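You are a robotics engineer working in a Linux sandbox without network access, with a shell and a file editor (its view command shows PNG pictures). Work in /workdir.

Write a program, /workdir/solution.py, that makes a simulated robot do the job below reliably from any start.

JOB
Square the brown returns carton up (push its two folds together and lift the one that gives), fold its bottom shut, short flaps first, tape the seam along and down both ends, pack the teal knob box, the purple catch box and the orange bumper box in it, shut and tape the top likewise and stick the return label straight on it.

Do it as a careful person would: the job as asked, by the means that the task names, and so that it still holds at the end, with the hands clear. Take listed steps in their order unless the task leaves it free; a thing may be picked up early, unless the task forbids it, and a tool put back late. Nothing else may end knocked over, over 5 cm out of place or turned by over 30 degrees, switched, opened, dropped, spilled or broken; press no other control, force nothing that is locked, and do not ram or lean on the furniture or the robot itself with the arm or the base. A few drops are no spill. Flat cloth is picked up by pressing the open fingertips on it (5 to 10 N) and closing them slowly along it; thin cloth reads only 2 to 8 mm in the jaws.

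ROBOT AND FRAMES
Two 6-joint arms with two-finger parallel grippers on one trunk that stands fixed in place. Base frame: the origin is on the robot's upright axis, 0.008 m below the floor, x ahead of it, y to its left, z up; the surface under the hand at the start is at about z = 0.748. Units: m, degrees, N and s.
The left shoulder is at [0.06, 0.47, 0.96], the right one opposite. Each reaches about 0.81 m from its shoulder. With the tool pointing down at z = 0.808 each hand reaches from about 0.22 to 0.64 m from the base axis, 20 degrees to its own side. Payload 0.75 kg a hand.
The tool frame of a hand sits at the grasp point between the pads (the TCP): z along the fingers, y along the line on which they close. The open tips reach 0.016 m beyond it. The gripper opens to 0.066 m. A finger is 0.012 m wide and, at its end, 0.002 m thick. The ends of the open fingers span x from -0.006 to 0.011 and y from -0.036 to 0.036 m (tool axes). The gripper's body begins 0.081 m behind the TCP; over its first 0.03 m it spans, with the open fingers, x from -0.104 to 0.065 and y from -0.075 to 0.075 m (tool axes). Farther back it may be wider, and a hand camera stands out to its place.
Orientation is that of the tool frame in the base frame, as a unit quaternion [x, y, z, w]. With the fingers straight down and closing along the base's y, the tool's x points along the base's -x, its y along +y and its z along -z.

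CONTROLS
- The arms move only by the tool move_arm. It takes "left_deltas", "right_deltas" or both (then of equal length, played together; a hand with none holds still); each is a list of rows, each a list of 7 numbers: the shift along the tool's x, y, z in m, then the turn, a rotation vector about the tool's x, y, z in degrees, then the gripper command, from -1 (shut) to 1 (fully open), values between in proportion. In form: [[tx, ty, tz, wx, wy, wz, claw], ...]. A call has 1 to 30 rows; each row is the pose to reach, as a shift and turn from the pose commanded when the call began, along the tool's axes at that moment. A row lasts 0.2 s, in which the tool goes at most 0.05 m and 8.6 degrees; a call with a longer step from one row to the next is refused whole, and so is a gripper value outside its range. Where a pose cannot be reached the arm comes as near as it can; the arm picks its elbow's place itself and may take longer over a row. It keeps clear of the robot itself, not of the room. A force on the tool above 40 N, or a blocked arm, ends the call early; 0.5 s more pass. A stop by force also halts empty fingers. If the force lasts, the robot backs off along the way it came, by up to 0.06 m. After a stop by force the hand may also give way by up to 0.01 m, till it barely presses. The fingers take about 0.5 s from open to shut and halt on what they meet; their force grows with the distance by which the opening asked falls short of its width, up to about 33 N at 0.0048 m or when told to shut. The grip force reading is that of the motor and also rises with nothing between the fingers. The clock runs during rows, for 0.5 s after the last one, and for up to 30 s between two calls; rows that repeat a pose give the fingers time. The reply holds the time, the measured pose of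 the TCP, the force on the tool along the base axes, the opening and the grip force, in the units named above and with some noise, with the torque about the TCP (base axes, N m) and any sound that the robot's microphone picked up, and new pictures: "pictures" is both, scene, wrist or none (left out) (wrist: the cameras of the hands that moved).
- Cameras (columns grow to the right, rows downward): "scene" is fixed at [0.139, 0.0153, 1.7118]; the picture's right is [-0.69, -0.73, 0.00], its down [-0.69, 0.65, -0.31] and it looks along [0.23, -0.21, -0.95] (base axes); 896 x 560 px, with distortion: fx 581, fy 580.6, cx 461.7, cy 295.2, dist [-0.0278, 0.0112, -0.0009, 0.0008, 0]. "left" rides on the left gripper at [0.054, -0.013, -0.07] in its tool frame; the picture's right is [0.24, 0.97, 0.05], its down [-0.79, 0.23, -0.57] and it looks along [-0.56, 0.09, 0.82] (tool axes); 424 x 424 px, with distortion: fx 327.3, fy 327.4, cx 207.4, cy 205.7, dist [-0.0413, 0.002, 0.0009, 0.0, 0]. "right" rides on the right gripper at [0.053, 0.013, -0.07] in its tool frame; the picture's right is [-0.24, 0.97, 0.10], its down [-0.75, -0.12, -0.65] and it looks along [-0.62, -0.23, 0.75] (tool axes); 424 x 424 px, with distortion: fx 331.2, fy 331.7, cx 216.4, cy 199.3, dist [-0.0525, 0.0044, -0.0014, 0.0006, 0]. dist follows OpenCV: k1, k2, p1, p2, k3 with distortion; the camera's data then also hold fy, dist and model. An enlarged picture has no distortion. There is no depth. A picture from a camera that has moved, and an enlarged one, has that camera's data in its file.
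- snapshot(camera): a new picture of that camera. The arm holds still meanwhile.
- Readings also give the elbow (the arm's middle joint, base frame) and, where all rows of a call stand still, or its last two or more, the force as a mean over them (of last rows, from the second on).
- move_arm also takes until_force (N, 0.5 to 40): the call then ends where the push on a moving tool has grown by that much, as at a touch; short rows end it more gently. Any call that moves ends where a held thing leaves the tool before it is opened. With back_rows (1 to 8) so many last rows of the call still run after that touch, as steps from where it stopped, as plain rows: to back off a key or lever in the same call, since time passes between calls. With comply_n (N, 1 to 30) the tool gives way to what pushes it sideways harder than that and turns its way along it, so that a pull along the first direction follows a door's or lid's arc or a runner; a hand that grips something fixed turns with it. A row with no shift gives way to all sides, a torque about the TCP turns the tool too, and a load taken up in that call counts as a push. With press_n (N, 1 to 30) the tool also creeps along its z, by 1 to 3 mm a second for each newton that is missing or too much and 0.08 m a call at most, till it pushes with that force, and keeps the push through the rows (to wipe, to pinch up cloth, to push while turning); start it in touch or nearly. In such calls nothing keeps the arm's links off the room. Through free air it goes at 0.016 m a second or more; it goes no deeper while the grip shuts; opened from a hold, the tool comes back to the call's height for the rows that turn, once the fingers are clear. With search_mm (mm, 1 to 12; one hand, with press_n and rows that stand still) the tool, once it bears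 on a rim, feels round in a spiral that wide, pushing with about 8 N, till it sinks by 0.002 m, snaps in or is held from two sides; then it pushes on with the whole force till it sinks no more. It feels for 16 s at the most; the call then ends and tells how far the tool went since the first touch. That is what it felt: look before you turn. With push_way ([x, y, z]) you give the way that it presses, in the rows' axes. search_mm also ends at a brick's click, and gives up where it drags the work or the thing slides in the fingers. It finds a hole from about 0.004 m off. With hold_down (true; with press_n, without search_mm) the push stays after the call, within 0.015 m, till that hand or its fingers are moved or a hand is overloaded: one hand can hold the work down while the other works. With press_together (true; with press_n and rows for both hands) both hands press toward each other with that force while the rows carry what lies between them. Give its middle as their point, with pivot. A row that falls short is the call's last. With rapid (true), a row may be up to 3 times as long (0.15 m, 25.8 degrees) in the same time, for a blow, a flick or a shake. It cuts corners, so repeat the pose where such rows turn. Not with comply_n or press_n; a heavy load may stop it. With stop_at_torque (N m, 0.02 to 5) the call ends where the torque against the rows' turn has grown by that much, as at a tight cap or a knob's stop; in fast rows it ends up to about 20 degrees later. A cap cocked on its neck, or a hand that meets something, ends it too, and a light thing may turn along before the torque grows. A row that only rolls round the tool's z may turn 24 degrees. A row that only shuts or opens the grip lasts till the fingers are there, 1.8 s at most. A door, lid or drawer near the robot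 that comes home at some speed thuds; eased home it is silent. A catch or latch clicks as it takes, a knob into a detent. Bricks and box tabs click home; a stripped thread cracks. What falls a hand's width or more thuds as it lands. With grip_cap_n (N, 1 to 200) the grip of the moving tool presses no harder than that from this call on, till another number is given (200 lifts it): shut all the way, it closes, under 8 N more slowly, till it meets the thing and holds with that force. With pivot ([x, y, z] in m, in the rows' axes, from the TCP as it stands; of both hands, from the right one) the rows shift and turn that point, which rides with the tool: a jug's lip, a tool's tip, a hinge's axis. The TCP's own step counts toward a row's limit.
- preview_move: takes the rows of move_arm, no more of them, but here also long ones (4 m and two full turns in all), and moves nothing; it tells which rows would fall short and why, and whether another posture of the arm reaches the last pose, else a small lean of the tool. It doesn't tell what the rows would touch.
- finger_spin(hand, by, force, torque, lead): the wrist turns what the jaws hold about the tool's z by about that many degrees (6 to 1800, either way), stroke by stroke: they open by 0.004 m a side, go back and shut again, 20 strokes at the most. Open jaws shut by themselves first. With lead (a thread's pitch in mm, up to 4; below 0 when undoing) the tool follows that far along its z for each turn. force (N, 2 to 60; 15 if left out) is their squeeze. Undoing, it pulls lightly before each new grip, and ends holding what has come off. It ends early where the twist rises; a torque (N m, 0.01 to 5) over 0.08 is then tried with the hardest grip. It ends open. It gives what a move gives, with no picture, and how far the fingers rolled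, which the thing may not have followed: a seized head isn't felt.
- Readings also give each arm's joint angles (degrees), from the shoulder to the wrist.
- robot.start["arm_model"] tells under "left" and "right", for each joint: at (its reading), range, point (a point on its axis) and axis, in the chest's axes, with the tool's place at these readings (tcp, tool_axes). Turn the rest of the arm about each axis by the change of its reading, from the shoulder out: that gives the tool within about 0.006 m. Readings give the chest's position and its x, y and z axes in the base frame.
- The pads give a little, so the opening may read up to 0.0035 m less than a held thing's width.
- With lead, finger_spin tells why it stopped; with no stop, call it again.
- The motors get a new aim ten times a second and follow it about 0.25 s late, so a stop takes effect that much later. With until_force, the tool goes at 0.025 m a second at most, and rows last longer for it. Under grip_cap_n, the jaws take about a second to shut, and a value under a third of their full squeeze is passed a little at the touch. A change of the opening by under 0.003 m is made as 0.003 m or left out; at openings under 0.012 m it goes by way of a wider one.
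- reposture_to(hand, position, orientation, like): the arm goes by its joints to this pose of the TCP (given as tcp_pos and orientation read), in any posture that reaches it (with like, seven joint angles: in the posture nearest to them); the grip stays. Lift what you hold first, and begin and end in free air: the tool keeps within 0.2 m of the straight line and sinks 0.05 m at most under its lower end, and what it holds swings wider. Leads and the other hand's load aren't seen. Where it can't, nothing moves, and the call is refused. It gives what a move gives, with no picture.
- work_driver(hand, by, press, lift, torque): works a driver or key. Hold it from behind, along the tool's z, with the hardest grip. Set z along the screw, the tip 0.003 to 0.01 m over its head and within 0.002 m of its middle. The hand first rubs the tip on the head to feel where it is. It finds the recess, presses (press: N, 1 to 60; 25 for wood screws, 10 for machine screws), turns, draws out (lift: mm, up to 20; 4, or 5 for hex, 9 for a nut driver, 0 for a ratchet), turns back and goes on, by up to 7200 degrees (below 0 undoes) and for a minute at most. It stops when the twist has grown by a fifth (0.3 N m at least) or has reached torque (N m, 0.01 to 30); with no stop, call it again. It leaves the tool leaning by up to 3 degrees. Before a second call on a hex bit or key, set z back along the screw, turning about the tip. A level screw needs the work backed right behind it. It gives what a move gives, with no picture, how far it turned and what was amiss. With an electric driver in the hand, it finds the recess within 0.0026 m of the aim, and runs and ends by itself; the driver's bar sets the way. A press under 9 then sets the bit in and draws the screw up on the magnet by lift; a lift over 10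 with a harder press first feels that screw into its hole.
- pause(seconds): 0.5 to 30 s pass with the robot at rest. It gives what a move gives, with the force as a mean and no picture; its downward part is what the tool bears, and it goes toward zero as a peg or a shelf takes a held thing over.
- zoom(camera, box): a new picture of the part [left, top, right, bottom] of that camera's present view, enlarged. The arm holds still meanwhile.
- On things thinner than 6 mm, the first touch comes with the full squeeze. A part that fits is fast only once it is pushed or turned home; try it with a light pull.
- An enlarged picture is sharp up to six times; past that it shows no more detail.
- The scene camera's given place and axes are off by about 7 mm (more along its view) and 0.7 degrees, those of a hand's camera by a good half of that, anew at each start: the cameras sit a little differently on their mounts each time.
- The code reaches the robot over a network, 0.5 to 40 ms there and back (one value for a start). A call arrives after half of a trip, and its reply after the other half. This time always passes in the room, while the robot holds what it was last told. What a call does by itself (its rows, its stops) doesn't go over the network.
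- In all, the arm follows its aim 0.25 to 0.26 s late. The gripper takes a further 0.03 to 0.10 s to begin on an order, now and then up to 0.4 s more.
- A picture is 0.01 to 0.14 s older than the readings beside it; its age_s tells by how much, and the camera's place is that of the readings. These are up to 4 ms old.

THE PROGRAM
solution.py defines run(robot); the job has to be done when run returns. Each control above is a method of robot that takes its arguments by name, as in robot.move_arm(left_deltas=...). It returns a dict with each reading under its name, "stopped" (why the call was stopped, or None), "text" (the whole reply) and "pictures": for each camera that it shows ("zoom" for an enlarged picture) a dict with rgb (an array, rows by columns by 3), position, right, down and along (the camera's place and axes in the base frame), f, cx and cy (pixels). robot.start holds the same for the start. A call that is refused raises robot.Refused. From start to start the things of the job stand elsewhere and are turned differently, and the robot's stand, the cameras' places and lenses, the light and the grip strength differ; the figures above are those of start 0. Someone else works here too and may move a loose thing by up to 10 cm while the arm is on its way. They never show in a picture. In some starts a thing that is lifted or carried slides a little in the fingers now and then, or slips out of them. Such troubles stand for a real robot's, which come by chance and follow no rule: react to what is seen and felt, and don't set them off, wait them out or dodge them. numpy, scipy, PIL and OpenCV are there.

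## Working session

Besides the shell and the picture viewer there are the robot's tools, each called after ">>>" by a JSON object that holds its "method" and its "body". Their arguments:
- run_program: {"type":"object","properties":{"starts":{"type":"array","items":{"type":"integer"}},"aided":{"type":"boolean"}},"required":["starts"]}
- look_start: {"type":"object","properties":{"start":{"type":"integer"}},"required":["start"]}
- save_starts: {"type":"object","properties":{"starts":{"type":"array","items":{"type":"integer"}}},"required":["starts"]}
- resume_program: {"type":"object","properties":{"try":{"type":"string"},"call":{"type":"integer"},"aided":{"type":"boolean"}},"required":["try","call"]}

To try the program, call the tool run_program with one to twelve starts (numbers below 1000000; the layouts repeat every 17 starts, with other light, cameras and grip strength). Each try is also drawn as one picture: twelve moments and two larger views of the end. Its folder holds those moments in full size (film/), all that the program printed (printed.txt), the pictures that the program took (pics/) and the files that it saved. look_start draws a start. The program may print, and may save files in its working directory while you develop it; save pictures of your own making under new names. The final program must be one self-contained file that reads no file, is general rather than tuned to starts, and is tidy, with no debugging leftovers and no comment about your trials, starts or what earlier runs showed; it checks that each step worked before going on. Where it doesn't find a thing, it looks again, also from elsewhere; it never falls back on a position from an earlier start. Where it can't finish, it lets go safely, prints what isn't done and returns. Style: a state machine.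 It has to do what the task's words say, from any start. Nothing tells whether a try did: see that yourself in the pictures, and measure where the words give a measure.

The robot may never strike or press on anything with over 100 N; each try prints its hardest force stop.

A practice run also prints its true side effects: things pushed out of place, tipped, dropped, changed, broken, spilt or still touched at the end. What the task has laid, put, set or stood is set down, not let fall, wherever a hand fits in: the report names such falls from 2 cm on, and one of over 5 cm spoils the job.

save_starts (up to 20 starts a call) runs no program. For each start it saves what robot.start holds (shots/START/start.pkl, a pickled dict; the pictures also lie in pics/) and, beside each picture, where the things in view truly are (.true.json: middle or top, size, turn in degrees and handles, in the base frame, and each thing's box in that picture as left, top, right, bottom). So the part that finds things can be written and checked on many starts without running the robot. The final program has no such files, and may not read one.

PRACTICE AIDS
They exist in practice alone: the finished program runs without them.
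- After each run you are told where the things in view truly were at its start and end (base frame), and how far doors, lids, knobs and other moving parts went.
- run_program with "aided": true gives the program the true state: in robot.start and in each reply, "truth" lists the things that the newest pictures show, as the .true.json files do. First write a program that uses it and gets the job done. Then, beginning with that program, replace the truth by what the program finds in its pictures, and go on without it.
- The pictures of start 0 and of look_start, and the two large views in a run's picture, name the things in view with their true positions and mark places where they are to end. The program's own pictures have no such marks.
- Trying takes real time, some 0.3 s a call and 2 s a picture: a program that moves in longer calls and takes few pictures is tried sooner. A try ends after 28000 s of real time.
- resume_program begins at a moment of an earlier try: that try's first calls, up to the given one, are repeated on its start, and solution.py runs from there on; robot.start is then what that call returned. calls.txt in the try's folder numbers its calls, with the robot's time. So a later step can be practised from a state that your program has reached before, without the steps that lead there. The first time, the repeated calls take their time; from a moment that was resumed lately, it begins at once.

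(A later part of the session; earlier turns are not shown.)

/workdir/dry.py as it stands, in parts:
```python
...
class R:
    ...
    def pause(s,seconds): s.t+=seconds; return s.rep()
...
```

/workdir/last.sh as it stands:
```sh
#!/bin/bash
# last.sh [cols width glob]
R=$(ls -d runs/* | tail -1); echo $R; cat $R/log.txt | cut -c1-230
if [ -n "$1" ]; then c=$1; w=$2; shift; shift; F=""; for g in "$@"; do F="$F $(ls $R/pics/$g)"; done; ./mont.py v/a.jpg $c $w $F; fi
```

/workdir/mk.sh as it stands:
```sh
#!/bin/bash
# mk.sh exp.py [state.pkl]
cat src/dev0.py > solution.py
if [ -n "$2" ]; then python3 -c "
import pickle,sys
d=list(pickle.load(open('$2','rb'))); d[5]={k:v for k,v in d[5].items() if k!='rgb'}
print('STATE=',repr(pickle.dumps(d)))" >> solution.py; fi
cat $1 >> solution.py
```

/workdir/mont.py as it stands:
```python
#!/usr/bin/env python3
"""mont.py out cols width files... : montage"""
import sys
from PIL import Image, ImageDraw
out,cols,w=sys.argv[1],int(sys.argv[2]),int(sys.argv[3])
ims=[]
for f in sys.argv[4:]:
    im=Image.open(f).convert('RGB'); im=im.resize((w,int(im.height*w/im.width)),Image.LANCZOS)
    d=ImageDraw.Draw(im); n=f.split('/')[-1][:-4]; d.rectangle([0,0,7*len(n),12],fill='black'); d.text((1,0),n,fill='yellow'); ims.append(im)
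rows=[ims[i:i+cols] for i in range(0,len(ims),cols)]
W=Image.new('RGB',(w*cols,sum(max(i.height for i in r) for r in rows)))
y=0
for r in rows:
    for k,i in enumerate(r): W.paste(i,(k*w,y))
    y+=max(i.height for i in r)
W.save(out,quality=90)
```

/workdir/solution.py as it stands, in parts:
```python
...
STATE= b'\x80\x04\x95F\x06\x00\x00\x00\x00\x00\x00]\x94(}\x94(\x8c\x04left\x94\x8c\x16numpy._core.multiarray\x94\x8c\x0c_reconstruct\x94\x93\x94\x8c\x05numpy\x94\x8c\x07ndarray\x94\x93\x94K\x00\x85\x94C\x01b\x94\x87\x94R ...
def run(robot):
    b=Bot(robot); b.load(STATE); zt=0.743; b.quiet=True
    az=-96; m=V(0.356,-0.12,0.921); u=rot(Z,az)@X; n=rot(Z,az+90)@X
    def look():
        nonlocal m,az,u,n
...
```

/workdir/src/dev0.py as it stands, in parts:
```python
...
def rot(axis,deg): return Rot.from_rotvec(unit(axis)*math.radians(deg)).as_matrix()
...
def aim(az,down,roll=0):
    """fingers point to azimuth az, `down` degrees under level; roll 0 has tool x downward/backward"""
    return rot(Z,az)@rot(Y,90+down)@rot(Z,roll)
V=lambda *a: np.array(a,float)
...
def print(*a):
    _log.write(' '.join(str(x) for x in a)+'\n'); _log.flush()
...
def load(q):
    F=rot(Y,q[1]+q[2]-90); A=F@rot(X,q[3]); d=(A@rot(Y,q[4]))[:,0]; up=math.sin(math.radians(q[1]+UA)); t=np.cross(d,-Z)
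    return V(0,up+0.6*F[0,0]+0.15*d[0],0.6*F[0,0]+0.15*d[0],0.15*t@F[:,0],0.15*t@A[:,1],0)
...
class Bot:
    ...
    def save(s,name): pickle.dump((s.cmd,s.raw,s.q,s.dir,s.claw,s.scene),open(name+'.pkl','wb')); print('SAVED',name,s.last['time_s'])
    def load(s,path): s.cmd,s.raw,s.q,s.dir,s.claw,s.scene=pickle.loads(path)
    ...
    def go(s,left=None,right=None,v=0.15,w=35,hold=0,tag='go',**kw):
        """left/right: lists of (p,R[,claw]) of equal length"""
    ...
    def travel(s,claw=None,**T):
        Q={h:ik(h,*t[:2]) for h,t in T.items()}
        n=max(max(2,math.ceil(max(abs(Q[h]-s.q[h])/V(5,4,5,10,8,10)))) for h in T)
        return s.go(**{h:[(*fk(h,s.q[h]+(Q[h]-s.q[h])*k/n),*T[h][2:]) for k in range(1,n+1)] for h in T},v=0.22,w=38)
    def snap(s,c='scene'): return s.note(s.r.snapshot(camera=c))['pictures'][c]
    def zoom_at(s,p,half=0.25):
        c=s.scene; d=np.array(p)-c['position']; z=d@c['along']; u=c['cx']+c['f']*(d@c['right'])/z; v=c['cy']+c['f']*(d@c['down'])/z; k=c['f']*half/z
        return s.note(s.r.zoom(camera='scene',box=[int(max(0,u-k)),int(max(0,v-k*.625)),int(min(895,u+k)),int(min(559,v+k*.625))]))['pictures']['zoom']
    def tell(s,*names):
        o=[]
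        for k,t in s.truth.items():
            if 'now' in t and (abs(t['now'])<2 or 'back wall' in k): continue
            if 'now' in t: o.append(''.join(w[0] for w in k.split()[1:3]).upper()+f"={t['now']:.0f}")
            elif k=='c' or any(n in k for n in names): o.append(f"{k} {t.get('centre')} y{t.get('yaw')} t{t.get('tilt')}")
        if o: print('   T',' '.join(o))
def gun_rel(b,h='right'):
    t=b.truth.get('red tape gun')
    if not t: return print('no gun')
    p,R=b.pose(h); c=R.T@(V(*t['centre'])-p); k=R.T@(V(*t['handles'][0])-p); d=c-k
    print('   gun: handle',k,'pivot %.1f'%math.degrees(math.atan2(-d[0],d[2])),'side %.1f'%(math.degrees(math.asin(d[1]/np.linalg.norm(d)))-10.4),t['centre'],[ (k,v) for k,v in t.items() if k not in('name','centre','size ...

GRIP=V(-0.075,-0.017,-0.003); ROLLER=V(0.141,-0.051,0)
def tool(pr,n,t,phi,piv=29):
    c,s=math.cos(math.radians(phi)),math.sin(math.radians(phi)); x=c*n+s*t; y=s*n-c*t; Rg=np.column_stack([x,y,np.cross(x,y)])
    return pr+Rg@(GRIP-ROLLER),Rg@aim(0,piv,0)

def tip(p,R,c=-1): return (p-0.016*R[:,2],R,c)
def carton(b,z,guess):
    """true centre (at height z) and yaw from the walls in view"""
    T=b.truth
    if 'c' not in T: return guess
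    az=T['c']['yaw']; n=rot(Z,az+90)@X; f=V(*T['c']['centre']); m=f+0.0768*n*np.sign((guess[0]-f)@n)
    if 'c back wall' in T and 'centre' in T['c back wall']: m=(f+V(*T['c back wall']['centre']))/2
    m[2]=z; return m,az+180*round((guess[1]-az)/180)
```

View /workdir/v/a.jpg

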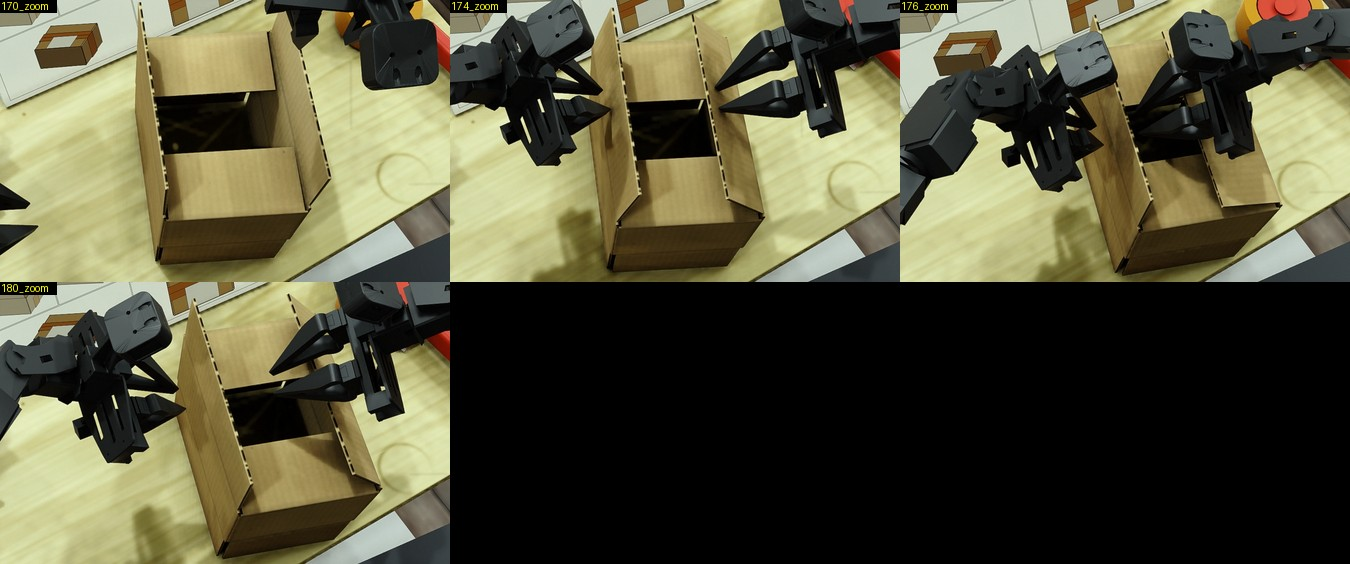

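```bash
cd /workdir && grep -n "273.5" runs/033_start2/calls.txt
cat > exp/e20.py <<'EOF'
def run(robot):
    b=Bot(robot); b.load(STATE); zt=0.743; b.quiet=True
    az=-17; m=V(0.3755,-0.0835,0.921); u=rot(Z,az)@X; n=rot(Z,az+90)@X
    def both(t,dz=-0.011):
        a=math.radians(t); d=0.077-0.075*math.sin(a); z=0.075*math.cos(a)+0.0035*math.sin(a)+dz; pitch=np.interp(t,[0,30,90],[8,10,36]); out=[]
        for s,azh in ((1,az-85),(-1,az+90)):
            R=aim(azh,pitch,0); out.append((m+s*d*n+z*Z+s*0.012*u-R@V(0.015,0,-0.006),R,0.3))
        return out
    def sweep(ts,**k):
        P=[both(t,**k) for t in ts]; b.go(left=[p[0] for p in P],right=[p[1] for p in P],v=0.05,hold=2); b.zoom_at(m,0.25); b.tell(); print(b.q['left'].round(),b.q['right'].round())
    L,R=both(0,dz=0.03)
    b.go(right=(b.cmd['right'][0]-0.03*n+0.02*Z,None)); b.go(left=(b.cmd['left'][0]+0.05*Z,None)); b.travel(left=L,right=R); b.quiet=False
    sweep([0],dz=-0.005); sweep([10,20]); sweep([30,45]); sweep([60,75]); sweep([90]); b.save('s1'); robot.pause(seconds=25)
    b.quiet=True; sweep([70,50,40],dz=0.003); b.save('s2')
EOF
./mk.sh exp/e20.py runs/033_start2/s0.pkl && ./dry.py; grep '^\[' /tmp/dry/log.txt
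```

```text
128:128 273.5 s move_arm
129:129 273.5 s zoom
dry ok 44 s
[-37.  36.  82. -94.  64. 116.] [  31.    1.  138.  125.   54. -147.]
[-40.  38.  78. -94.  61. 115.] [  34.    5.  134.  128.   51. -148.]
[-44.  40.  73. -85.  55. 107.] [  38.    8.  127.  124.   41. -143.]
[-48.  44.  64. -66.  51.  90.] [  42.   12.  120.  106.   28. -125.]
[-49.  46.  61. -57.  51.  82.] [  43.   14.  117.   92.   24. -111.]
[-43.  38.  73. -87.  56. 107.] [  38.    5.  128.  123.   42. -141.]
```

>>> {"method": "resume_program", "body": {"try": "runs/033_start2", "call": 128, "aided": true}}

```text
start 2: the program ran to its end; ended at 319 s after 16 calls; force stops 0; side effects: none; picture: runs/034_start2/film.png
truly, at the start (base frame, m): brown returns carton middle [0.443, 0.002, 0.745], turned -88.0 degrees; teal knob box middle [0.247, 0.131, 0.761], turned -127.0 degrees; brown returns carton inside top [0.398, 0.0, 0.822], turned -88.0 degrees; purple catch box middle [0.381, 0.179, 0.76], turned -142.0 degrees; orange bumper box middle [0.232, 0.265, 0.758], turned 21.0 degrees; return label middle [0.503, 0.23, 0.818], turned -66.0 degrees; door panel middle [0.395, 0.372, 0.758], turned 7.0 degrees; brown returns carton back bottom flap middle [0.359, -0.151, 0.754], turned to 0.0 degrees (shut 90.0, open 0.0); label feeder middle [0.527, 0.24, 0.781], turned -66.0 degrees; press-in hinge middle [0.521, 0.408, 0.779], turned -41.0 degrees; brown returns carton front bottom flap middle [0.354, -0.001, 0.745], turned to 0.0 degrees (shut 90.0, open 0.0); brown returns carton back wall middle [0.448, -0.148, 0.754], turned to 178.0 degrees (shut 90.0, open 0.0); brown returns carton left bottom flap middle [0.357, 0.034, 0.752], turned to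 0.0 degrees (shut 90.0, open 0.0); door panel middle [0.252, 0.357, 0.758], turned 10.0 degrees; plain stile middle [0.342, 0.469, 0.753], turned -172.0 degrees; brown returns carton left wall middle [0.441, 0.037, 0.752], turned to 2.0 degrees (shut 90.0, open 0.0)
truly, at the end (base frame, m): brown returns carton middle [0.352, -0.16, 0.87], turned -16.0 degrees; teal knob box middle [0.247, 0.131, 0.761], turned -127.0 degrees; brown returns carton inside top [0.373, -0.087, 0.914], turned -16.0 degrees; purple catch box middle [0.344, 0.28, 0.76], turned -180.0 degrees; orange bumper box middle [0.232, 0.265, 0.758], turned 21.0 degrees; return label middle [0.503, 0.23, 0.818], turned -66.0 degrees; brown returns carton back bottom flap middle [0.391, -0.044, 0.943], turned to 53.3 degrees (shut 90.0, open 0.0); brown returns carton front bottom flap middle [0.358, -0.138, 0.951], turned to 37.7 degrees (shut 90.0, open 0.0); brown returns carton right bottom flap middle [0.447, -0.106, 0.915], turned to 92.1 degrees (shut 90.0, open 0.0); brown returns carton left bottom flap middle [0.305, -0.068, 0.915], turned to 91.9 degrees (shut 90.0, open 0.0); brown returns carton back wall middle [0.4, -0.014, 0.87], turned to 92.3 degrees (shut 90.0, open 0.0); brown returns carton right wall middle [0.484, -0.118, 0.87], turned to 87.7 degrees (shut 90.0, open 0.0); brown returns carton left wall middle [0.268, -0.057, 0.87], turned to 87.7 degrees (shut 90.0, open 0.0); brown returns carton back top flap middle [0.4, -0.015, 0.781], turned to 0.6 degrees (shut 90.0, open 0.0); brown returns carton right top flap middle [0.483, -0.118, 0.785], turned to 0.0 degrees (shut 90.0, open 0.0); brown returns carton front top flap middle [0.352, -0.159, 0.781], turned to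 1.4 degrees (shut 90.0, open 0.0)
truly, parts that move: brown returns carton back bottom flap turns from 90 (shut) to 0 (open) degrees: 0 at the start, -1.1 to 90.4 on the way, 53.3 at the end; brown returns carton front bottom flap turns from 90 (shut) to 0 (open) degrees: 0 at the start, -1.4 to 66 on the way, 37.7 at the end; brown returns carton back wall turns from 90 (shut) to 0 (open) degrees: 178 at the start, 91.4 to 178 on the way, 92.3 at the end; brown returns carton left bottom flap turns from 90 (shut) to 0 (open) degrees: 0 at the start, 0 to 92 on the way, 91.9 at the end; brown returns carton left wall turns from 90 (shut) to 0 (open) degrees: 2 at the start, 2 to 88.6 on the way, 87.7 at the end; brown returns carton right bottom flap turns from 90 (shut) to 0 (open) degrees: 92 at the start, 92 to 92.1 on the way, 92.1 at the end; brown returns carton right wall turns from 90 (shut) to 0 (open) degrees: 88.6 at the start, 87.4 to 88.6 on the way, 87.7 at the end; brown returns carton left top flap turns from 90 (shut) to 0 (open) degrees: -0 at the start, -0 to -0 on the way, 0 at the end
```

```bash
cd /workdir && ./last.sh 3 450 '*zoom.png'; tail -4 $(ls -d runs/*|tail -1)/calls.txt
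```

```text
runs/034_start2
282.9 go l p[ 0.408 -0.025  1.012] e[ 0 -4  7] r1.7 F[-1  2  9] w42
282.9 go r p[ 0.345 -0.146  1.013] e[1 0 8] r1.7 F[1 1 4] w42
   T c [0.353, -0.157, 0.87] y-17.0 t90 RB=92 LB=92 RW=87 LW=87
[-37.  36.  82. -94.  64. 116.] [  31.    1.  138.  125.   54. -147.]
284.7 go l p[ 0.404 -0.05   1.009] e[ 4 -4 13] r2.2 F[-10  10  10] w42
284.7 go r p[ 0.354 -0.121  1.008] e[ 2  0 13] r2.6 F[-6 -6  5] w42
   T c [0.354, -0.158, 0.87] y-17.0 t90 BB=17 FB=10 LB=92 RB=92 LW=87 RW=87
[-40.  38.  78. -94.  61. 115.] [  34.    5.  134.  128.   51. -148.]
286.7 go l p[ 0.395 -0.078  0.987] e[ 3 -4  9] r2.1 F[-4  4  7] w43
286.7 go r p[ 0.363 -0.09   0.997] e[ 3  3 19] r3.1 F[-4 -2  6] w42
   T c [0.355, -0.153, 0.87] y-18.0 t90 BB=47 FB=29 RB=92 LB=92 RW=88 LW=88 BT=4 FT=-3
[-44.  40.  73. -85.  55. 107.] [  38.    8.  127.  124.   41. -143.]
288.8 go l p[ 0.388 -0.1    0.949] e[ 3 -5  6] r2.8 F[-6  7  6] w42
288.8 go r p[ 0.37  -0.067  0.967] e[ 4  6 24] r3.0 F[-1 -2  9] w43
   T c [0.354, -0.157, 0.87] y-17.0 t90 FB=57 BB=78 RB=92 LB=92 RW=87 LW=87
[-48.  44.  64. -66.  51.  90.] [  42.   12.  120.  106.   28. -125.]
290.4 go l p[ 0.389 -0.101  0.933] e[ 4 -2 11] r3.2 F[-9 16  8] w42
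290.4 go r p[ 0.371 -0.062  0.953] e[ 4  7 31] r3.9 F[ -8 -11  17] w43
   T c [0.353, -0.16, 0.87] y-17.0 t90 FB=66 BB=90 RB=92 LB=92 RW=87 LW=87 FT=2
[-49.  46.  61. -57.  51.  82.] [  43.   14.  117.   92.   24. -111.]
SAVED s1 290.4
   T c [0.352, -0.16, 0.87] y-16.0 t90 BB=53 FB=38 RB=92 LB=92 RW=88 LW=88
[-43.  38.  73. -87.  56. 107.] [  38.    5.  128.  123.   42. -141.]
SAVED s2 318.9
141 290.4 s zoom
142 315.9 s pause
143 318.9 s move_arm
144 318.9 s zoom
```

View /workdir/v/a.jpg

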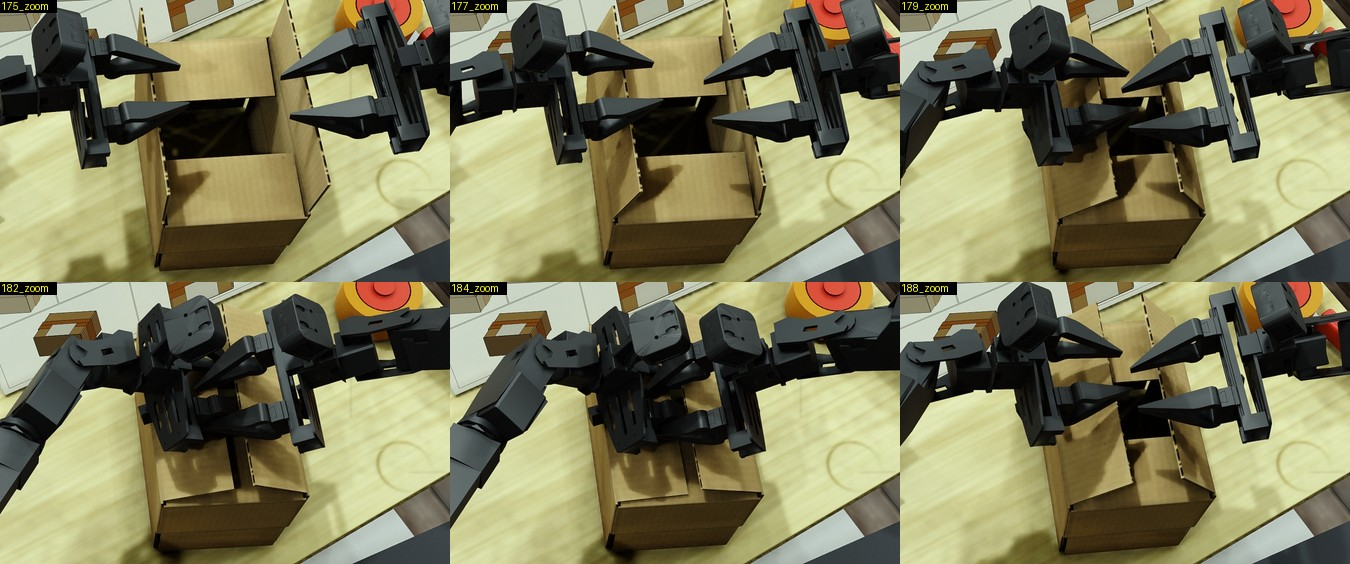

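```bash
cd /workdir
cat > exp/e21.py <<'EOF'
def run(robot):
    b=Bot(robot); b.load(STATE); zt=0.743; b.quiet=True
    az=-96; m=V(0.356,-0.12,0.921); u=rot(Z,az)@X; n=rot(Z,az+90)@X
    def look():
        nonlocal m,az,u,n
        b.zoom_at(m,0.25); b.tell(); m,az=carton(b,m[2],(m,az)); u=rot(Z,az)@X; n=rot(Z,az+90)@X
    G=lambda m,az,z,c: tip(m-0.0768*(rot(Z,az+90)@X)+z*Z,aim(az+180,90,0),c)
    b.travel(left=tip(V(0.33,0.15,1.05),aim(-100,10,0),-0.3),right=G(m,az,0.13,0.6))
    b.go(right=G(m,az,0.05,0.6),hold=1); b.go(right=G(m,az,0.05,-1),hold=2)
    m2=V(0.35,-0.11,0.921); a2=-33
    b.go(right=[G(m+(m2-m)*k/8,az+(a2-az)*k/8,0.052,-1) for k in range(1,9)],hold=2); m=m2; az=a2
    b.go(right=G(m,az,0.052,0.3),hold=2); b.go(right=G(m,az,0.13,0.3)); look()
    H=((1,az-62,-0.6),(-1,az+90,0.2))
    def edge(t,dz=-0.012):
        a=math.radians(t); d=0.077-0.075*math.sin(a); z=0.075*math.cos(a)+0.0035*math.sin(a)+dz; out=[]
        for s,azh,c in H:
            R=aim(azh,10,0); out.append((m+s*d*n+z*Z-R@V(0.015,0,-0.003),R,c))
        return out
    def face(t,r=0.055,off=0.0):
        a=math.radians(t); d=0.075-r*math.sin(a)+off*math.cos(a); z=r*math.cos(a)+off*math.sin(a)
        return [tip(m+s*d*n+z*Z,aim(azh+(s<0)*15,np.interp(t,[40,90],[15,40]),0),c) for s,azh,c in H]
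    def sweep(P):
        b.go(left=[p[0] for p in P],right=[p[1] for p in P],v=0.05,hold=2); b.zoom_at(m,0.25); b.tell(); print(b.q['left'].round(),b.q['right'].round())
    L,R=edge(0,dz=0.03)
    b.go(right=(b.cmd['right'][0]-0.03*n+0.02*Z,None)); b.travel(left=L,right=R); b.quiet=False
    sweep([edge(0,-0.005)]+[edge(t) for t in (10,20,30,45)]); sweep([face(t) for t in (50,60,75,90,96)]); robot.pause(seconds=25)
    b.quiet=True; sweep([face(t,off=0.012) for t in (70,50,40)])
    b.go(left=(b.cmd['left'][0]+0.05*Z+0.1*n,None),right=(b.cmd['right'][0]+0.05*Z-0.1*n,None))
    G=V(0.47,-0.429,0.772); R=aim(14,55,0); p=G+rot(Z,14)@GRIP
    b.travel(right=(p-0.08*R[:,2]+0.08*Z,R,0.4)); b.go(right=[(p-0.05*R[:,2],R,0.4),(p,R,0.4)],v=0.08,hold=1)
    b.go(right=(None,None,-1),hold=3); b.go(right=(p+0.25*Z,R),v=0.08,hold=2); b.snap(); gun_rel(b); look(); b.save('s1')
EOF
./mk.sh exp/e21.py runs/031_start2/s0.pkl && ./dry.py; grep '^\[' /tmp/dry/log.txt
```

```text
dry ok 67 s
[ -49.   37.   83. -105.   47.  122.] [  46.    3.  141.  165.   45. -171.]
[-52.  37.  74. -53.  41.  76.] [  39.    3.  130.   85.   25. -107.]
[-45.  33.  88. -97.  48. 118.] [  31.   -2.  144.  123.   49. -148.]
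```

>>> {"method": "resume_program", "body": {"try": "runs/031_start2", "call": 122, "aided": true}}

```text
start 2: the program ran to its end; ended at 329 s after 24 calls; force stops 0; side effects: w tape gun is still touched; picture: runs/035_start2/film.png
truly, at the start (base frame, m): brown returns carton middle [0.443, 0.002, 0.745], turned -88.0 degrees; teal knob box middle [0.247, 0.131, 0.761], turned -127.0 degrees; brown returns carton inside top [0.398, 0.0, 0.822], turned -88.0 degrees; purple catch box middle [0.381, 0.179, 0.76], turned -142.0 degrees; orange bumper box middle [0.232, 0.265, 0.758], turned 21.0 degrees; return label middle [0.503, 0.23, 0.818], turned -66.0 degrees; door panel middle [0.395, 0.372, 0.758], turned 7.0 degrees; brown returns carton back bottom flap middle [0.359, -0.151, 0.754], turned to 0.0 degrees (shut 90.0, open 0.0); label feeder middle [0.527, 0.24, 0.781], turned -66.0 degrees; press-in hinge middle [0.521, 0.408, 0.779], turned -41.0 degrees; brown returns carton front bottom flap middle [0.354, -0.001, 0.745], turned to 0.0 degrees (shut 90.0, open 0.0); brown returns carton back wall middle [0.448, -0.148, 0.754], turned to 178.0 degrees (shut 90.0, open 0.0); brown returns carton left bottom flap middle [0.357, 0.034, 0.752], turned to 0.0 degrees (shut 90.0, open 0.0); door panel middle [0.252, 0.357, 0.758], turned 10.0 degrees; plain stile middle [0.342, 0.469, 0.753], turned -172.0 degrees; brown returns carton left wall middle [0.441, 0.037, 0.752], turned to 2.0 degrees (shut 90.0, open 0.0)
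truly, at the end (base frame, m): brown returns carton middle [0.309, -0.191, 0.869], turned -31.0 degrees; teal knob box middle [0.247, 0.131, 0.761], turned -127.0 degrees; brown returns carton inside top [0.349, -0.125, 0.914], turned -31.0 degrees; purple catch box middle [0.344, 0.28, 0.76], turned -180.0 degrees; orange bumper box middle [0.232, 0.265, 0.758], turned 21.0 degrees; return label middle [0.503, 0.23, 0.818], turned -66.0 degrees; red tape gun middle [0.455, -0.43, 0.978], turned 14.0 degrees; brown returns carton back bottom flap middle [0.371, -0.084, 0.943], turned to 53.1 degrees (shut 90.0, open 0.0); brown returns carton back wall middle [0.387, -0.058, 0.87], turned to 89.2 degrees (shut 90.0, open 0.0); brown returns carton right bottom flap middle [0.411, -0.163, 0.915], turned to 91.8 degrees (shut 90.0, open 0.0); brown returns carton left bottom flap middle [0.285, -0.086, 0.915], turned to 91.6 degrees (shut 90.0, open 0.0); brown returns carton front bottom flap middle [0.322, -0.17, 0.95], turned to 38.5 degrees (shut 90.0, open 0.0); brown returns carton right wall middle [0.444, -0.182, 0.87], turned to 90.8 degrees (shut 90.0, open 0.0); brown returns carton left wall middle [0.253, -0.066, 0.87], turned to 90.8 degrees (shut 90.0, open 0.0); brown returns carton back top flap middle [0.387, -0.058, 0.781], turned to 0.2 degrees (shut 90.0, open 0.0); brown returns carton right top flap middle [0.443, -0.182, 0.785], turned to 1.4 degrees (shut 90.0, open 0.0)
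truly, parts that move: brown returns carton back bottom flap turns from 90 (shut) to 0 (open) degrees: 0 at the start, -1.1 to 90.4 on the way, 53.1 at the end; brown returns carton front bottom flap turns from 90 (shut) to 0 (open) degrees: 0 at the start, -1.1 to 67.1 on the way, 38.5 at the end; brown returns carton back wall turns from 90 (shut) to 0 (open) degrees: 178 at the start, 87.5 to 178 on the way, 89.2 at the end; brown returns carton left bottom flap turns from 90 (shut) to 0 (open) degrees: 0 at the start, 0 to 92 on the way, 91.6 at the end; brown returns carton left wall turns from 90 (shut) to 0 (open) degrees: 2 at the start, 2 to 92.4 on the way, 90.8 at the end; brown returns carton right bottom flap turns from 90 (shut) to 0 (open) degrees: 92 at the start, 91.8 to 92 on the way, 91.8 at the end; brown returns carton right wall turns from 90 (shut) to 0 (open) degrees: 88.6 at the start, 87.4 to 92.5 on the way, 90.8 at the end; brown returns carton left top flap turns from 90 (shut) to 0 (open) degrees: -0 at the start, -0 to -0 on the way, -0 at the end
```

```bash
cd /workdir && ./last.sh 3 450 '*zoom.png' '*scene.png'; tail -4 $(ls -d runs/*|tail -1)/calls.txt
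```

```text
runs/035_start2
   T c [0.31, -0.176, 0.87] y-35.0 t90 LB=92 RB=92 LW=87 RW=87
285.0 go l p[ 0.375 -0.103  0.993] e[ 5 -2 15] r2.2 F[-6  8 10] w13
285.0 go r p[ 0.35  -0.128  1.   ] e[ 4  2 21] r3.9 F[-5 -6 12] w39
   T c [0.312, -0.174, 0.87] y-35.0 t90 BB=41 FB=29 RB=92 LB=92 RW=87 LW=87 BT=3
[ -48.   40.   78. -101.   49.  118.] [  46.    3.  142.  167.   45. -172.]
287.9 go l p[ 0.325 -0.118  0.94 ] e[-44 -32  14] r4.9 F[ -4 -15   7] w14
287.9 go r p[ 0.346 -0.126  0.958] e[ 5 17 32] r6.3 F[ 8 16 14] w40
   T c [0.297, -0.195, 0.867] y-35.0 t89 BB=90 FB=64 LB=92 RB=92 LW=92 RW=92 FT=16 BT=-2
[-51.  40.  69. -52.  44.  76.] [  39.    2.  130.   86.   23. -107.]
   T c [0.294, -0.215, 0.866] y-32.0 t83 FB=48 BB=53 RB=92 LB=92 RW=91 LW=91 FT=11
[-44.  36.  83. -94.  51. 115.] [  31.   -3.  145.  125.   48. -149.]
   gun: handle [ 0.01   0.001 -0.02 ] pivot 24.2 side -0.8 [0.455, -0.43, 0.978] [] []
   T c [0.309, -0.191, 0.869] y-31.0 t90 BB=53 RB=92 LB=92 FB=38 RW=91 LW=91
SAVED s1 329.1
143 325.0 s move_arm
144 329.1 s move_arm
145 329.1 s snapshot
146 329.2 s zoom
```

View /workdir/v/a.jpg

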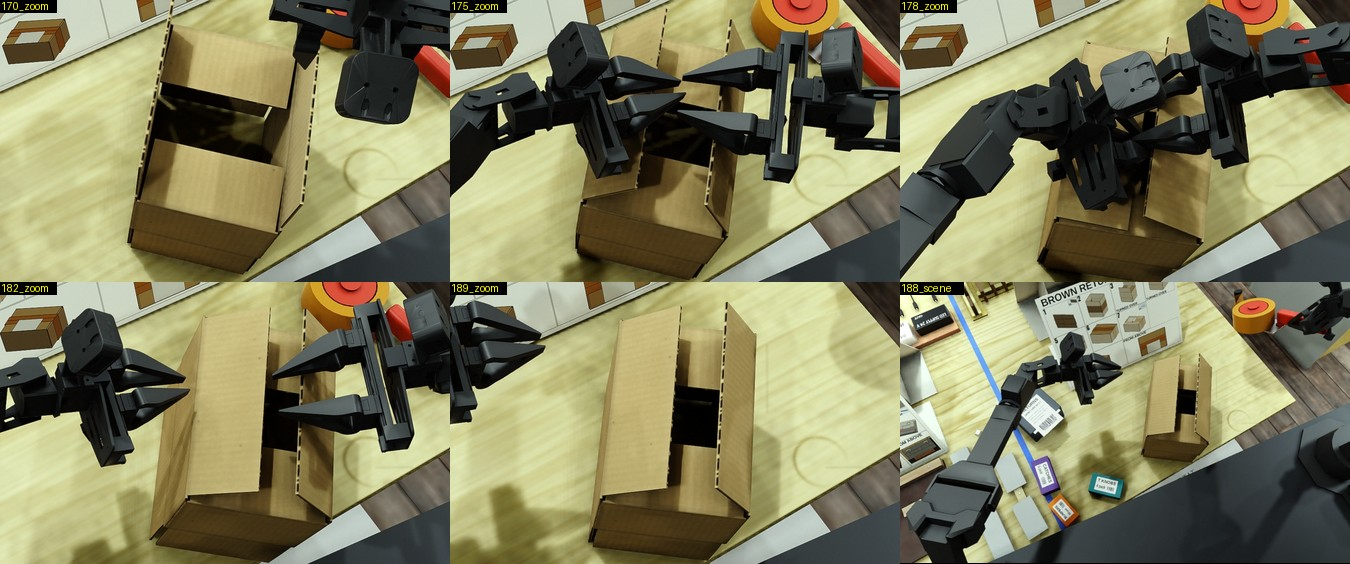

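```bash
cd /workdir
cat > exp/e22.py <<'EOF'
def run(robot):
    b=Bot(robot); b.load(STATE); zt=0.743; b.quiet=True
    az=-31; m=V(0.348,-0.1245,0.9245); u=rot(Z,az)@X; n=rot(Z,az+90)@X; s=-u
    def look(h=0.22): b.zoom_at(m+0.05*u,h); b.tell(); gun_rel(b); print(b.q['left'].round(),b.q['right'].round())
    W=lambda z,d: tool(m+(0.1135+0.012+d)*u+z*Z,s,Z,-85,24.2)
    b.travel(right=W(0.03,0.06)); b.go(right=W(-0.055,0.025),hold=2)
    RL=aim(az-12,45,0); h=m+0.07*s
    b.travel(left=tip(h+0.1*Z+0.03*n,RL,1)); b.quiet=False
    b.go(left=[tip(h+0.075*Z-0.007*n,RL,1)],hold=1,pictures='wrist'); look()
    b.go(left=[tip(h+0.045*Z-0.007*n,RL,1),tip(h+0.025*Z-0.002*n,RL,0.6),tip(h-0.022*Z,RL,0.5)],v=0.04,hold=2,pictures='wrist'); look(); b.save('s1')
    b.go(right=W(-0.055,-0.025),v=0.03,hold=3); look()
    b.go(right=W(-0.005,-0.025),v=0.03,hold=1); look(); b.save('s2')
EOF
./mk.sh exp/e22.py runs/035_start2/s1.pkl && ./dry.py; grep '^\[' /tmp/dry/log.txt
```

```text
Traceback (most recent call last):
  File "/workdir/./dry.py", line 33, in <module>
    r=R(); G['run'](r); print('dry ok',round(r.t),'s')
           ~~~~~~~~^^^
  File "/workdir/solution.py", line 153, in run
    b.travel(right=W(0.03,0.06)); b.go(right=W(-0.055,0.025),hold=2)
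    ~~~~~~~~^^^^^^^^^^^^^^^^^^^^
  File "/workdir/solution.py", line 115, in travel
    n=max(max(2,math.ceil(max(abs(Q[h]-s.q[h])/V(5,4,5,10,8,10)))) for h in T)
  File "/workdir/solution.py", line 115, in <genexpr>
    n=max(max(2,math.ceil(max(abs(Q[h]-s.q[h])/V(5,4,5,10,8,10)))) for h in T)
                                  ~~~~^~~~~~~
TypeError: unsupported operand type(s) for -: 'NoneType' and 'float'
```

>>> {"method": "resume_program", "body": {"try": "runs/035_start2", "call": 144, "aided": true}}

```text
start 2: the program crashed; ended at 329 s after 0 calls; force stops 0; side effects: w tape gun is still touched; picture: runs/036_start2/film.png
truly, at the start (base frame, m): brown returns carton middle [0.443, 0.002, 0.745], turned -88.0 degrees; teal knob box middle [0.247, 0.131, 0.761], turned -127.0 degrees; brown returns carton inside top [0.398, 0.0, 0.822], turned -88.0 degrees; purple catch box middle [0.381, 0.179, 0.76], turned -142.0 degrees; orange bumper box middle [0.232, 0.265, 0.758], turned 21.0 degrees; return label middle [0.503, 0.23, 0.818], turned -66.0 degrees; door panel middle [0.395, 0.372, 0.758], turned 7.0 degrees; brown returns carton back bottom flap middle [0.359, -0.151, 0.754], turned to 0.0 degrees (shut 90.0, open 0.0); label feeder middle [0.527, 0.24, 0.781], turned -66.0 degrees; press-in hinge middle [0.521, 0.408, 0.779], turned -41.0 degrees; brown returns carton front bottom flap middle [0.354, -0.001, 0.745], turned to 0.0 degrees (shut 90.0, open 0.0); brown returns carton back wall middle [0.448, -0.148, 0.754], turned to 178.0 degrees (shut 90.0, open 0.0); brown returns carton left bottom flap middle [0.357, 0.034, 0.752], turned to 0.0 degrees (shut 90.0, open 0.0); door panel middle [0.252, 0.357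, 0.758], turned 10.0 degrees; plain stile middle [0.342, 0.469, 0.753], turned -172.0 degrees; brown returns carton left wall middle [0.441, 0.037, 0.752], turned to 2.0 degrees (shut 90.0, open 0.0)
truly, at the end (base frame, m): brown returns carton middle [0.309, -0.191, 0.869], turned -31.0 degrees; teal knob box middle [0.247, 0.131, 0.761], turned -127.0 degrees; brown returns carton inside top [0.349, -0.125, 0.914], turned -31.0 degrees; purple catch box middle [0.344, 0.28, 0.76], turned -180.0 degrees; orange bumper box middle [0.232, 0.265, 0.758], turned 21.0 degrees; return label middle [0.503, 0.23, 0.818], turned -66.0 degrees; red tape gun middle [0.455, -0.43, 0.978], turned 14.0 degrees; brown returns carton back bottom flap middle [0.371, -0.084, 0.943], turned to 53.1 degrees (shut 90.0, open 0.0); brown returns carton back wall middle [0.387, -0.058, 0.87], turned to 89.2 degrees (shut 90.0, open 0.0); brown returns carton right bottom flap middle [0.411, -0.163, 0.915], turned to 91.8 degrees (shut 90.0, open 0.0); brown returns carton left bottom flap middle [0.285, -0.086, 0.915], turned to 91.6 degrees (shut 90.0, open 0.0); brown returns carton front bottom flap middle [0.322, -0.17, 0.95], turned to 38.5 degrees (shut 90.0, open 0.0); brown returns carton right wall middle [0.444, -0.182, 0.87], turned to 90.8 degrees (shut 90.0, open 0.0); brown returns carton left wall middle [0.253, -0.066, 0.87], turned to 90.8 degrees (shut 90.0, open 0.0); brown returns carton back top flap middle [0.387, -0.058, 0.781], turned to 0.2 degrees (shut 90.0, open 0.0); brown returns carton right top flap middle [0.443, -0.182, 0.785], turned to 1.4 degrees (shut 90.0, open 0.0)
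truly, parts that move: brown returns carton back bottom flap turns from 90 (shut) to 0 (open) degrees: 0 at the start, -1.1 to 90.4 on the way, 53.1 at the end; brown returns carton front bottom flap turns from 90 (shut) to 0 (open) degrees: 0 at the start, -1.1 to 67.1 on the way, 38.5 at the end; brown returns carton back wall turns from 90 (shut) to 0 (open) degrees: 178 at the start, 87.5 to 178 on the way, 89.2 at the end; brown returns carton left bottom flap turns from 90 (shut) to 0 (open) degrees: 0 at the start, 0 to 92 on the way, 91.6 at the end; brown returns carton left wall turns from 90 (shut) to 0 (open) degrees: 2 at the start, 2 to 92.4 on the way, 90.8 at the end; brown returns carton right bottom flap turns from 90 (shut) to 0 (open) degrees: 92 at the start, 91.8 to 92 on the way, 91.8 at the end; brown returns carton right wall turns from 90 (shut) to 0 (open) degrees: 88.6 at the start, 87.4 to 92.5 on the way, 90.8 at the end; brown returns carton left top flap turns from 90 (shut) to 0 (open) degrees: -0 at the start, -0 to -0 on the way, -0 at the end
Traceback (most recent call last):
  File "solution.py", line 153, in run
    b.travel(right=W(0.03,0.06)); b.go(right=W(-0.055,0.025),hold=2)
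    ~~~~~~~~^^^^^^^^^^^^^^^^^^^^
  File "solution.py", line 115, in travel
    n=max(max(2,math.ceil(max(abs(Q[h]-s.q[h])/V(5,4,5,10,8,10)))) for h in T)
  File "solution.py", line 115, in <genexpr>
    n=max(max(2,math.ceil(max(abs(Q[h]-s.q[h])/V(5,4,5,10,8,10)))) for h in T)
                                  ~~~~^~~~~~~
TypeError: unsupported operand type(s) for -: 'NoneType' and 'float'
```

```bash
cd /workdir && ./last.sh 3 500 '*zoom.png' '*left.png'; tail -8 $(ls -d runs/*|tail -1)/calls.txt
```

```text
runs/036_start2
137 313.5 s pause
138 315.8 s move_arm
139 315.8 s zoom
140 317.1 s move_arm
141 320.6 s move_arm
142 323.5 s move_arm
143 325.0 s move_arm
144 329.1 s move_armls: cannot access 'runs/036_start2/pics/*zoom.png': No such file or directory
ls: cannot access 'runs/036_start2/pics/*left.png': No such file or directory
Traceback (most recent call last):
  File "/workdir/./mont.py", line 16, in <module>
    W.save(out,quality=90)
    ~~~~~~^^^^^^^^^^^^^^^^
ValueError: cannot write empty image
```

View /workdir/v/a.jpg

```bash
cd /workdir && sed -i 's/b.travel(right=W(0.03,0.06))/b.travel(right=(W(-0.04,0.03)[0]-0.12*n,W(0,0)[1]))/' exp/e22.py && ./mk.sh exp/e22.py runs/035_start2/s1.pkl && ./dry.py; grep '^\[' /tmp/dry/log.txt
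```

```text
dry ok 23 s
[-76.  25.  76.  34.  45. -50.] [ 21.  22.  58.  19.  83. 143.]
[-76.  30.  87.  46.  32. -66.] [ 21.  22.  58.  19.  83. 143.]
[-76.  30.  87.  46.  32. -66.] [ 26.  16.  69.  17.  78. 147.]
[-76.  30.  87.  46.  32. -66.] [ 26.  18.  55.  17.  88. 150.]
```

>>> {"method": "resume_program", "body": {"try": "runs/035_start2", "call": 144, "aided": true}}

```text
start 2: the program ran to its end; ended at 353 s after 12 calls; force stops 0; side effects: w carton back bottom is still touched; w carton front bottom is still touched; w tape gun is still touched; picture: runs/037_start2/film.png
truly, at the start (base frame, m): brown returns carton middle [0.443, 0.002, 0.745], turned -88.0 degrees; teal knob box middle [0.247, 0.131, 0.761], turned -127.0 degrees; brown returns carton inside top [0.398, 0.0, 0.822], turned -88.0 degrees; purple catch box middle [0.381, 0.179, 0.76], turned -142.0 degrees; orange bumper box middle [0.232, 0.265, 0.758], turned 21.0 degrees; return label middle [0.503, 0.23, 0.818], turned -66.0 degrees; door panel middle [0.395, 0.372, 0.758], turned 7.0 degrees; brown returns carton back bottom flap middle [0.359, -0.151, 0.754], turned to 0.0 degrees (shut 90.0, open 0.0); label feeder middle [0.527, 0.24, 0.781], turned -66.0 degrees; press-in hinge middle [0.521, 0.408, 0.779], turned -41.0 degrees; brown returns carton front bottom flap middle [0.354, -0.001, 0.745], turned to 0.0 degrees (shut 90.0, open 0.0); brown returns carton back wall middle [0.448, -0.148, 0.754], turned to 178.0 degrees (shut 90.0, open 0.0); brown returns carton left bottom flap middle [0.357, 0.034, 0.752], turned to 0.0 degrees (shut 90.0, open 0.0); door panel middle [0.252, 0.357, 0.758], turned 10.0 degrees; plain stile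 middle [0.342, 0.469, 0.753], turned -172.0 degrees; brown returns carton left wall middle [0.441, 0.037, 0.752], turned to 2.0 degrees (shut 90.0, open 0.0)
truly, at the end (base frame, m): brown returns carton middle [0.311, -0.189, 0.869], turned -32.0 degrees; teal knob box middle [0.247, 0.131, 0.761], turned -127.0 degrees; brown returns carton inside top [0.351, -0.124, 0.914], turned -32.0 degrees; purple catch box middle [0.344, 0.28, 0.76], turned -180.0 degrees; orange bumper box middle [0.232, 0.265, 0.758], turned 21.0 degrees; return label middle [0.503, 0.23, 0.818], turned -66.0 degrees; brown returns carton left bottom flap middle [0.288, -0.083, 0.915], turned to 91.6 degrees (shut 90.0, open 0.0); brown returns carton left wall middle [0.255, -0.064, 0.869], turned to 91.4 degrees (shut 90.0, open 0.0); brown returns carton front bottom flap middle [0.331, -0.157, 0.92], turned to 90.4 degrees (shut 90.0, open 0.0); brown returns carton back bottom flap middle [0.368, -0.089, 0.92], turned to 90.4 degrees (shut 90.0, open 0.0); red tape gun middle [0.497, -0.22, 1.066], turned 176.0 degrees; brown returns carton back wall middle [0.389, -0.057, 0.87], turned to 88.6 degrees (shut 90.0, open 0.0); brown returns carton right bottom flap middle [0.412, -0.163, 0.915], turned to 91.8 degrees (shut 90.0, open 0.0); brown returns carton left top flap middle [0.255, -0.064, 0.785], turned to -0.0 degrees (shut 90.0, open 0.0); brown returns carton back top flap middle [0.389, -0.057, 0.781], turned to 0.1 degrees (shut 90.0, open 0.0); brown returns carton right wall middle [0.445, -0.182, 0.87], turned to 91.4 degrees (shut 90.0, open 0.0)
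truly, parts that move: brown returns carton back bottom flap turns from 90 (shut) to 0 (open) degrees: 0 at the start, 0 to 90.4 on the way, 90.4 at the end; brown returns carton front bottom flap turns from 90 (shut) to 0 (open) degrees: 0 at the start, 0 to 90.4 on the way, 90.4 at the end; brown returns carton back wall turns from 90 (shut) to 0 (open) degrees: 178 at the start, 88.6 to 178 on the way, 88.6 at the end; brown returns carton left bottom flap turns from 90 (shut) to 0 (open) degrees: 0 at the start, 0 to 91.6 on the way, 91.6 at the end; brown returns carton left wall turns from 90 (shut) to 0 (open) degrees: 2 at the start, 2 to 91.4 on the way, 91.4 at the end; brown returns carton right bottom flap turns from 90 (shut) to 0 (open) degrees: 91.8 at the start, 91.8 to 91.8 on the way, 91.8 at the end; brown returns carton back top flap turns from 90 (shut) to 0 (open) degrees: 0.2 at the start, 0.1 to 0.8 on the way, 0.1 at the end; brown returns carton right top flap turns from 90 (shut) to 0 (open) degrees: 1.4 at the start, 1.4 to 1.4 on the way, 1.4 at the end
```

```bash
cd /workdir && ./last.sh 3 500 '*zoom.png' '*left.png'; tail -8 $(ls -d runs/*|tail -1)/calls.txt
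```

```text
runs/037_start2
343.6 go l p[ 0.274 -0.089  1.008] e[-2 -2 -2] r0.2 F[-2 12 -2] w66
   T c [0.309, -0.191, 0.869] y-31.0 t90 LB=92 FB=38 BB=53 LW=91 RB=92 RW=91 FT=7
   gun: handle [ 0.009  0.    -0.019] pivot 26.6 side -0.3 [0.53, -0.233, 1.011] [] []
[-76.  25.  76.  34.  45. -50.] [ 21.  22.  58.  19.  83. 143.]
347.1 go l p[ 0.282 -0.09   0.939] e[  2 -10  25] r3.5 F[-1  1 17] w50
   T c [0.311, -0.188, 0.869] y-32.0 t90 LB=92 LW=91 FB=90 BB=90 RB=92 FT=7
   gun: handle [ 0.009  0.    -0.019] pivot 26.6 side -0.3 [0.53, -0.233, 1.011] [] []
[-76.  30.  87.  46.  32. -66.] [ 21.  22.  58.  19.  83. 143.]
SAVED s1 347.1
350.1 go r p[ 0.49  -0.213  1.085] e[  9 -12   3] r1.8 F[18  4  1] w22
   T c [0.311, -0.189, 0.869] y-32.0 t90 LB=92 LW=91 FB=90 BB=90 RB=92 FT=8
   gun: handle [ 0.009 -0.    -0.019] pivot 26.1 side 1.4 [0.502, -0.222, 1.012] [] []
[-76.  30.  87.  46.  32. -66.] [ 26.  16.  69.  17.  78. 147.]
352.7 go r p[ 0.486 -0.21   1.139] e[ 5 -9  7] r1.3 F[-10  -7 -10] w22
   T c [0.311, -0.189, 0.869] y-32.0 t90 LB=92 LW=91 FB=90 BB=90 RB=92 FT=8
   gun: handle [ 0.009 -0.    -0.019] pivot 26.4 side 1.6 [0.497, -0.22, 1.066] [] []
[-76.  30.  87.  46.  32. -66.] [ 26.  18.  55.  17.  88. 150.]
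SAVED s2 352.7
149 343.6 s move_arm
150 343.6 s zoom
151 347.1 s move_arm
152 347.1 s zoom
153 350.1 s move_arm
154 350.1 s zoom
155 352.7 s move_arm
156 352.7 s zoom
```

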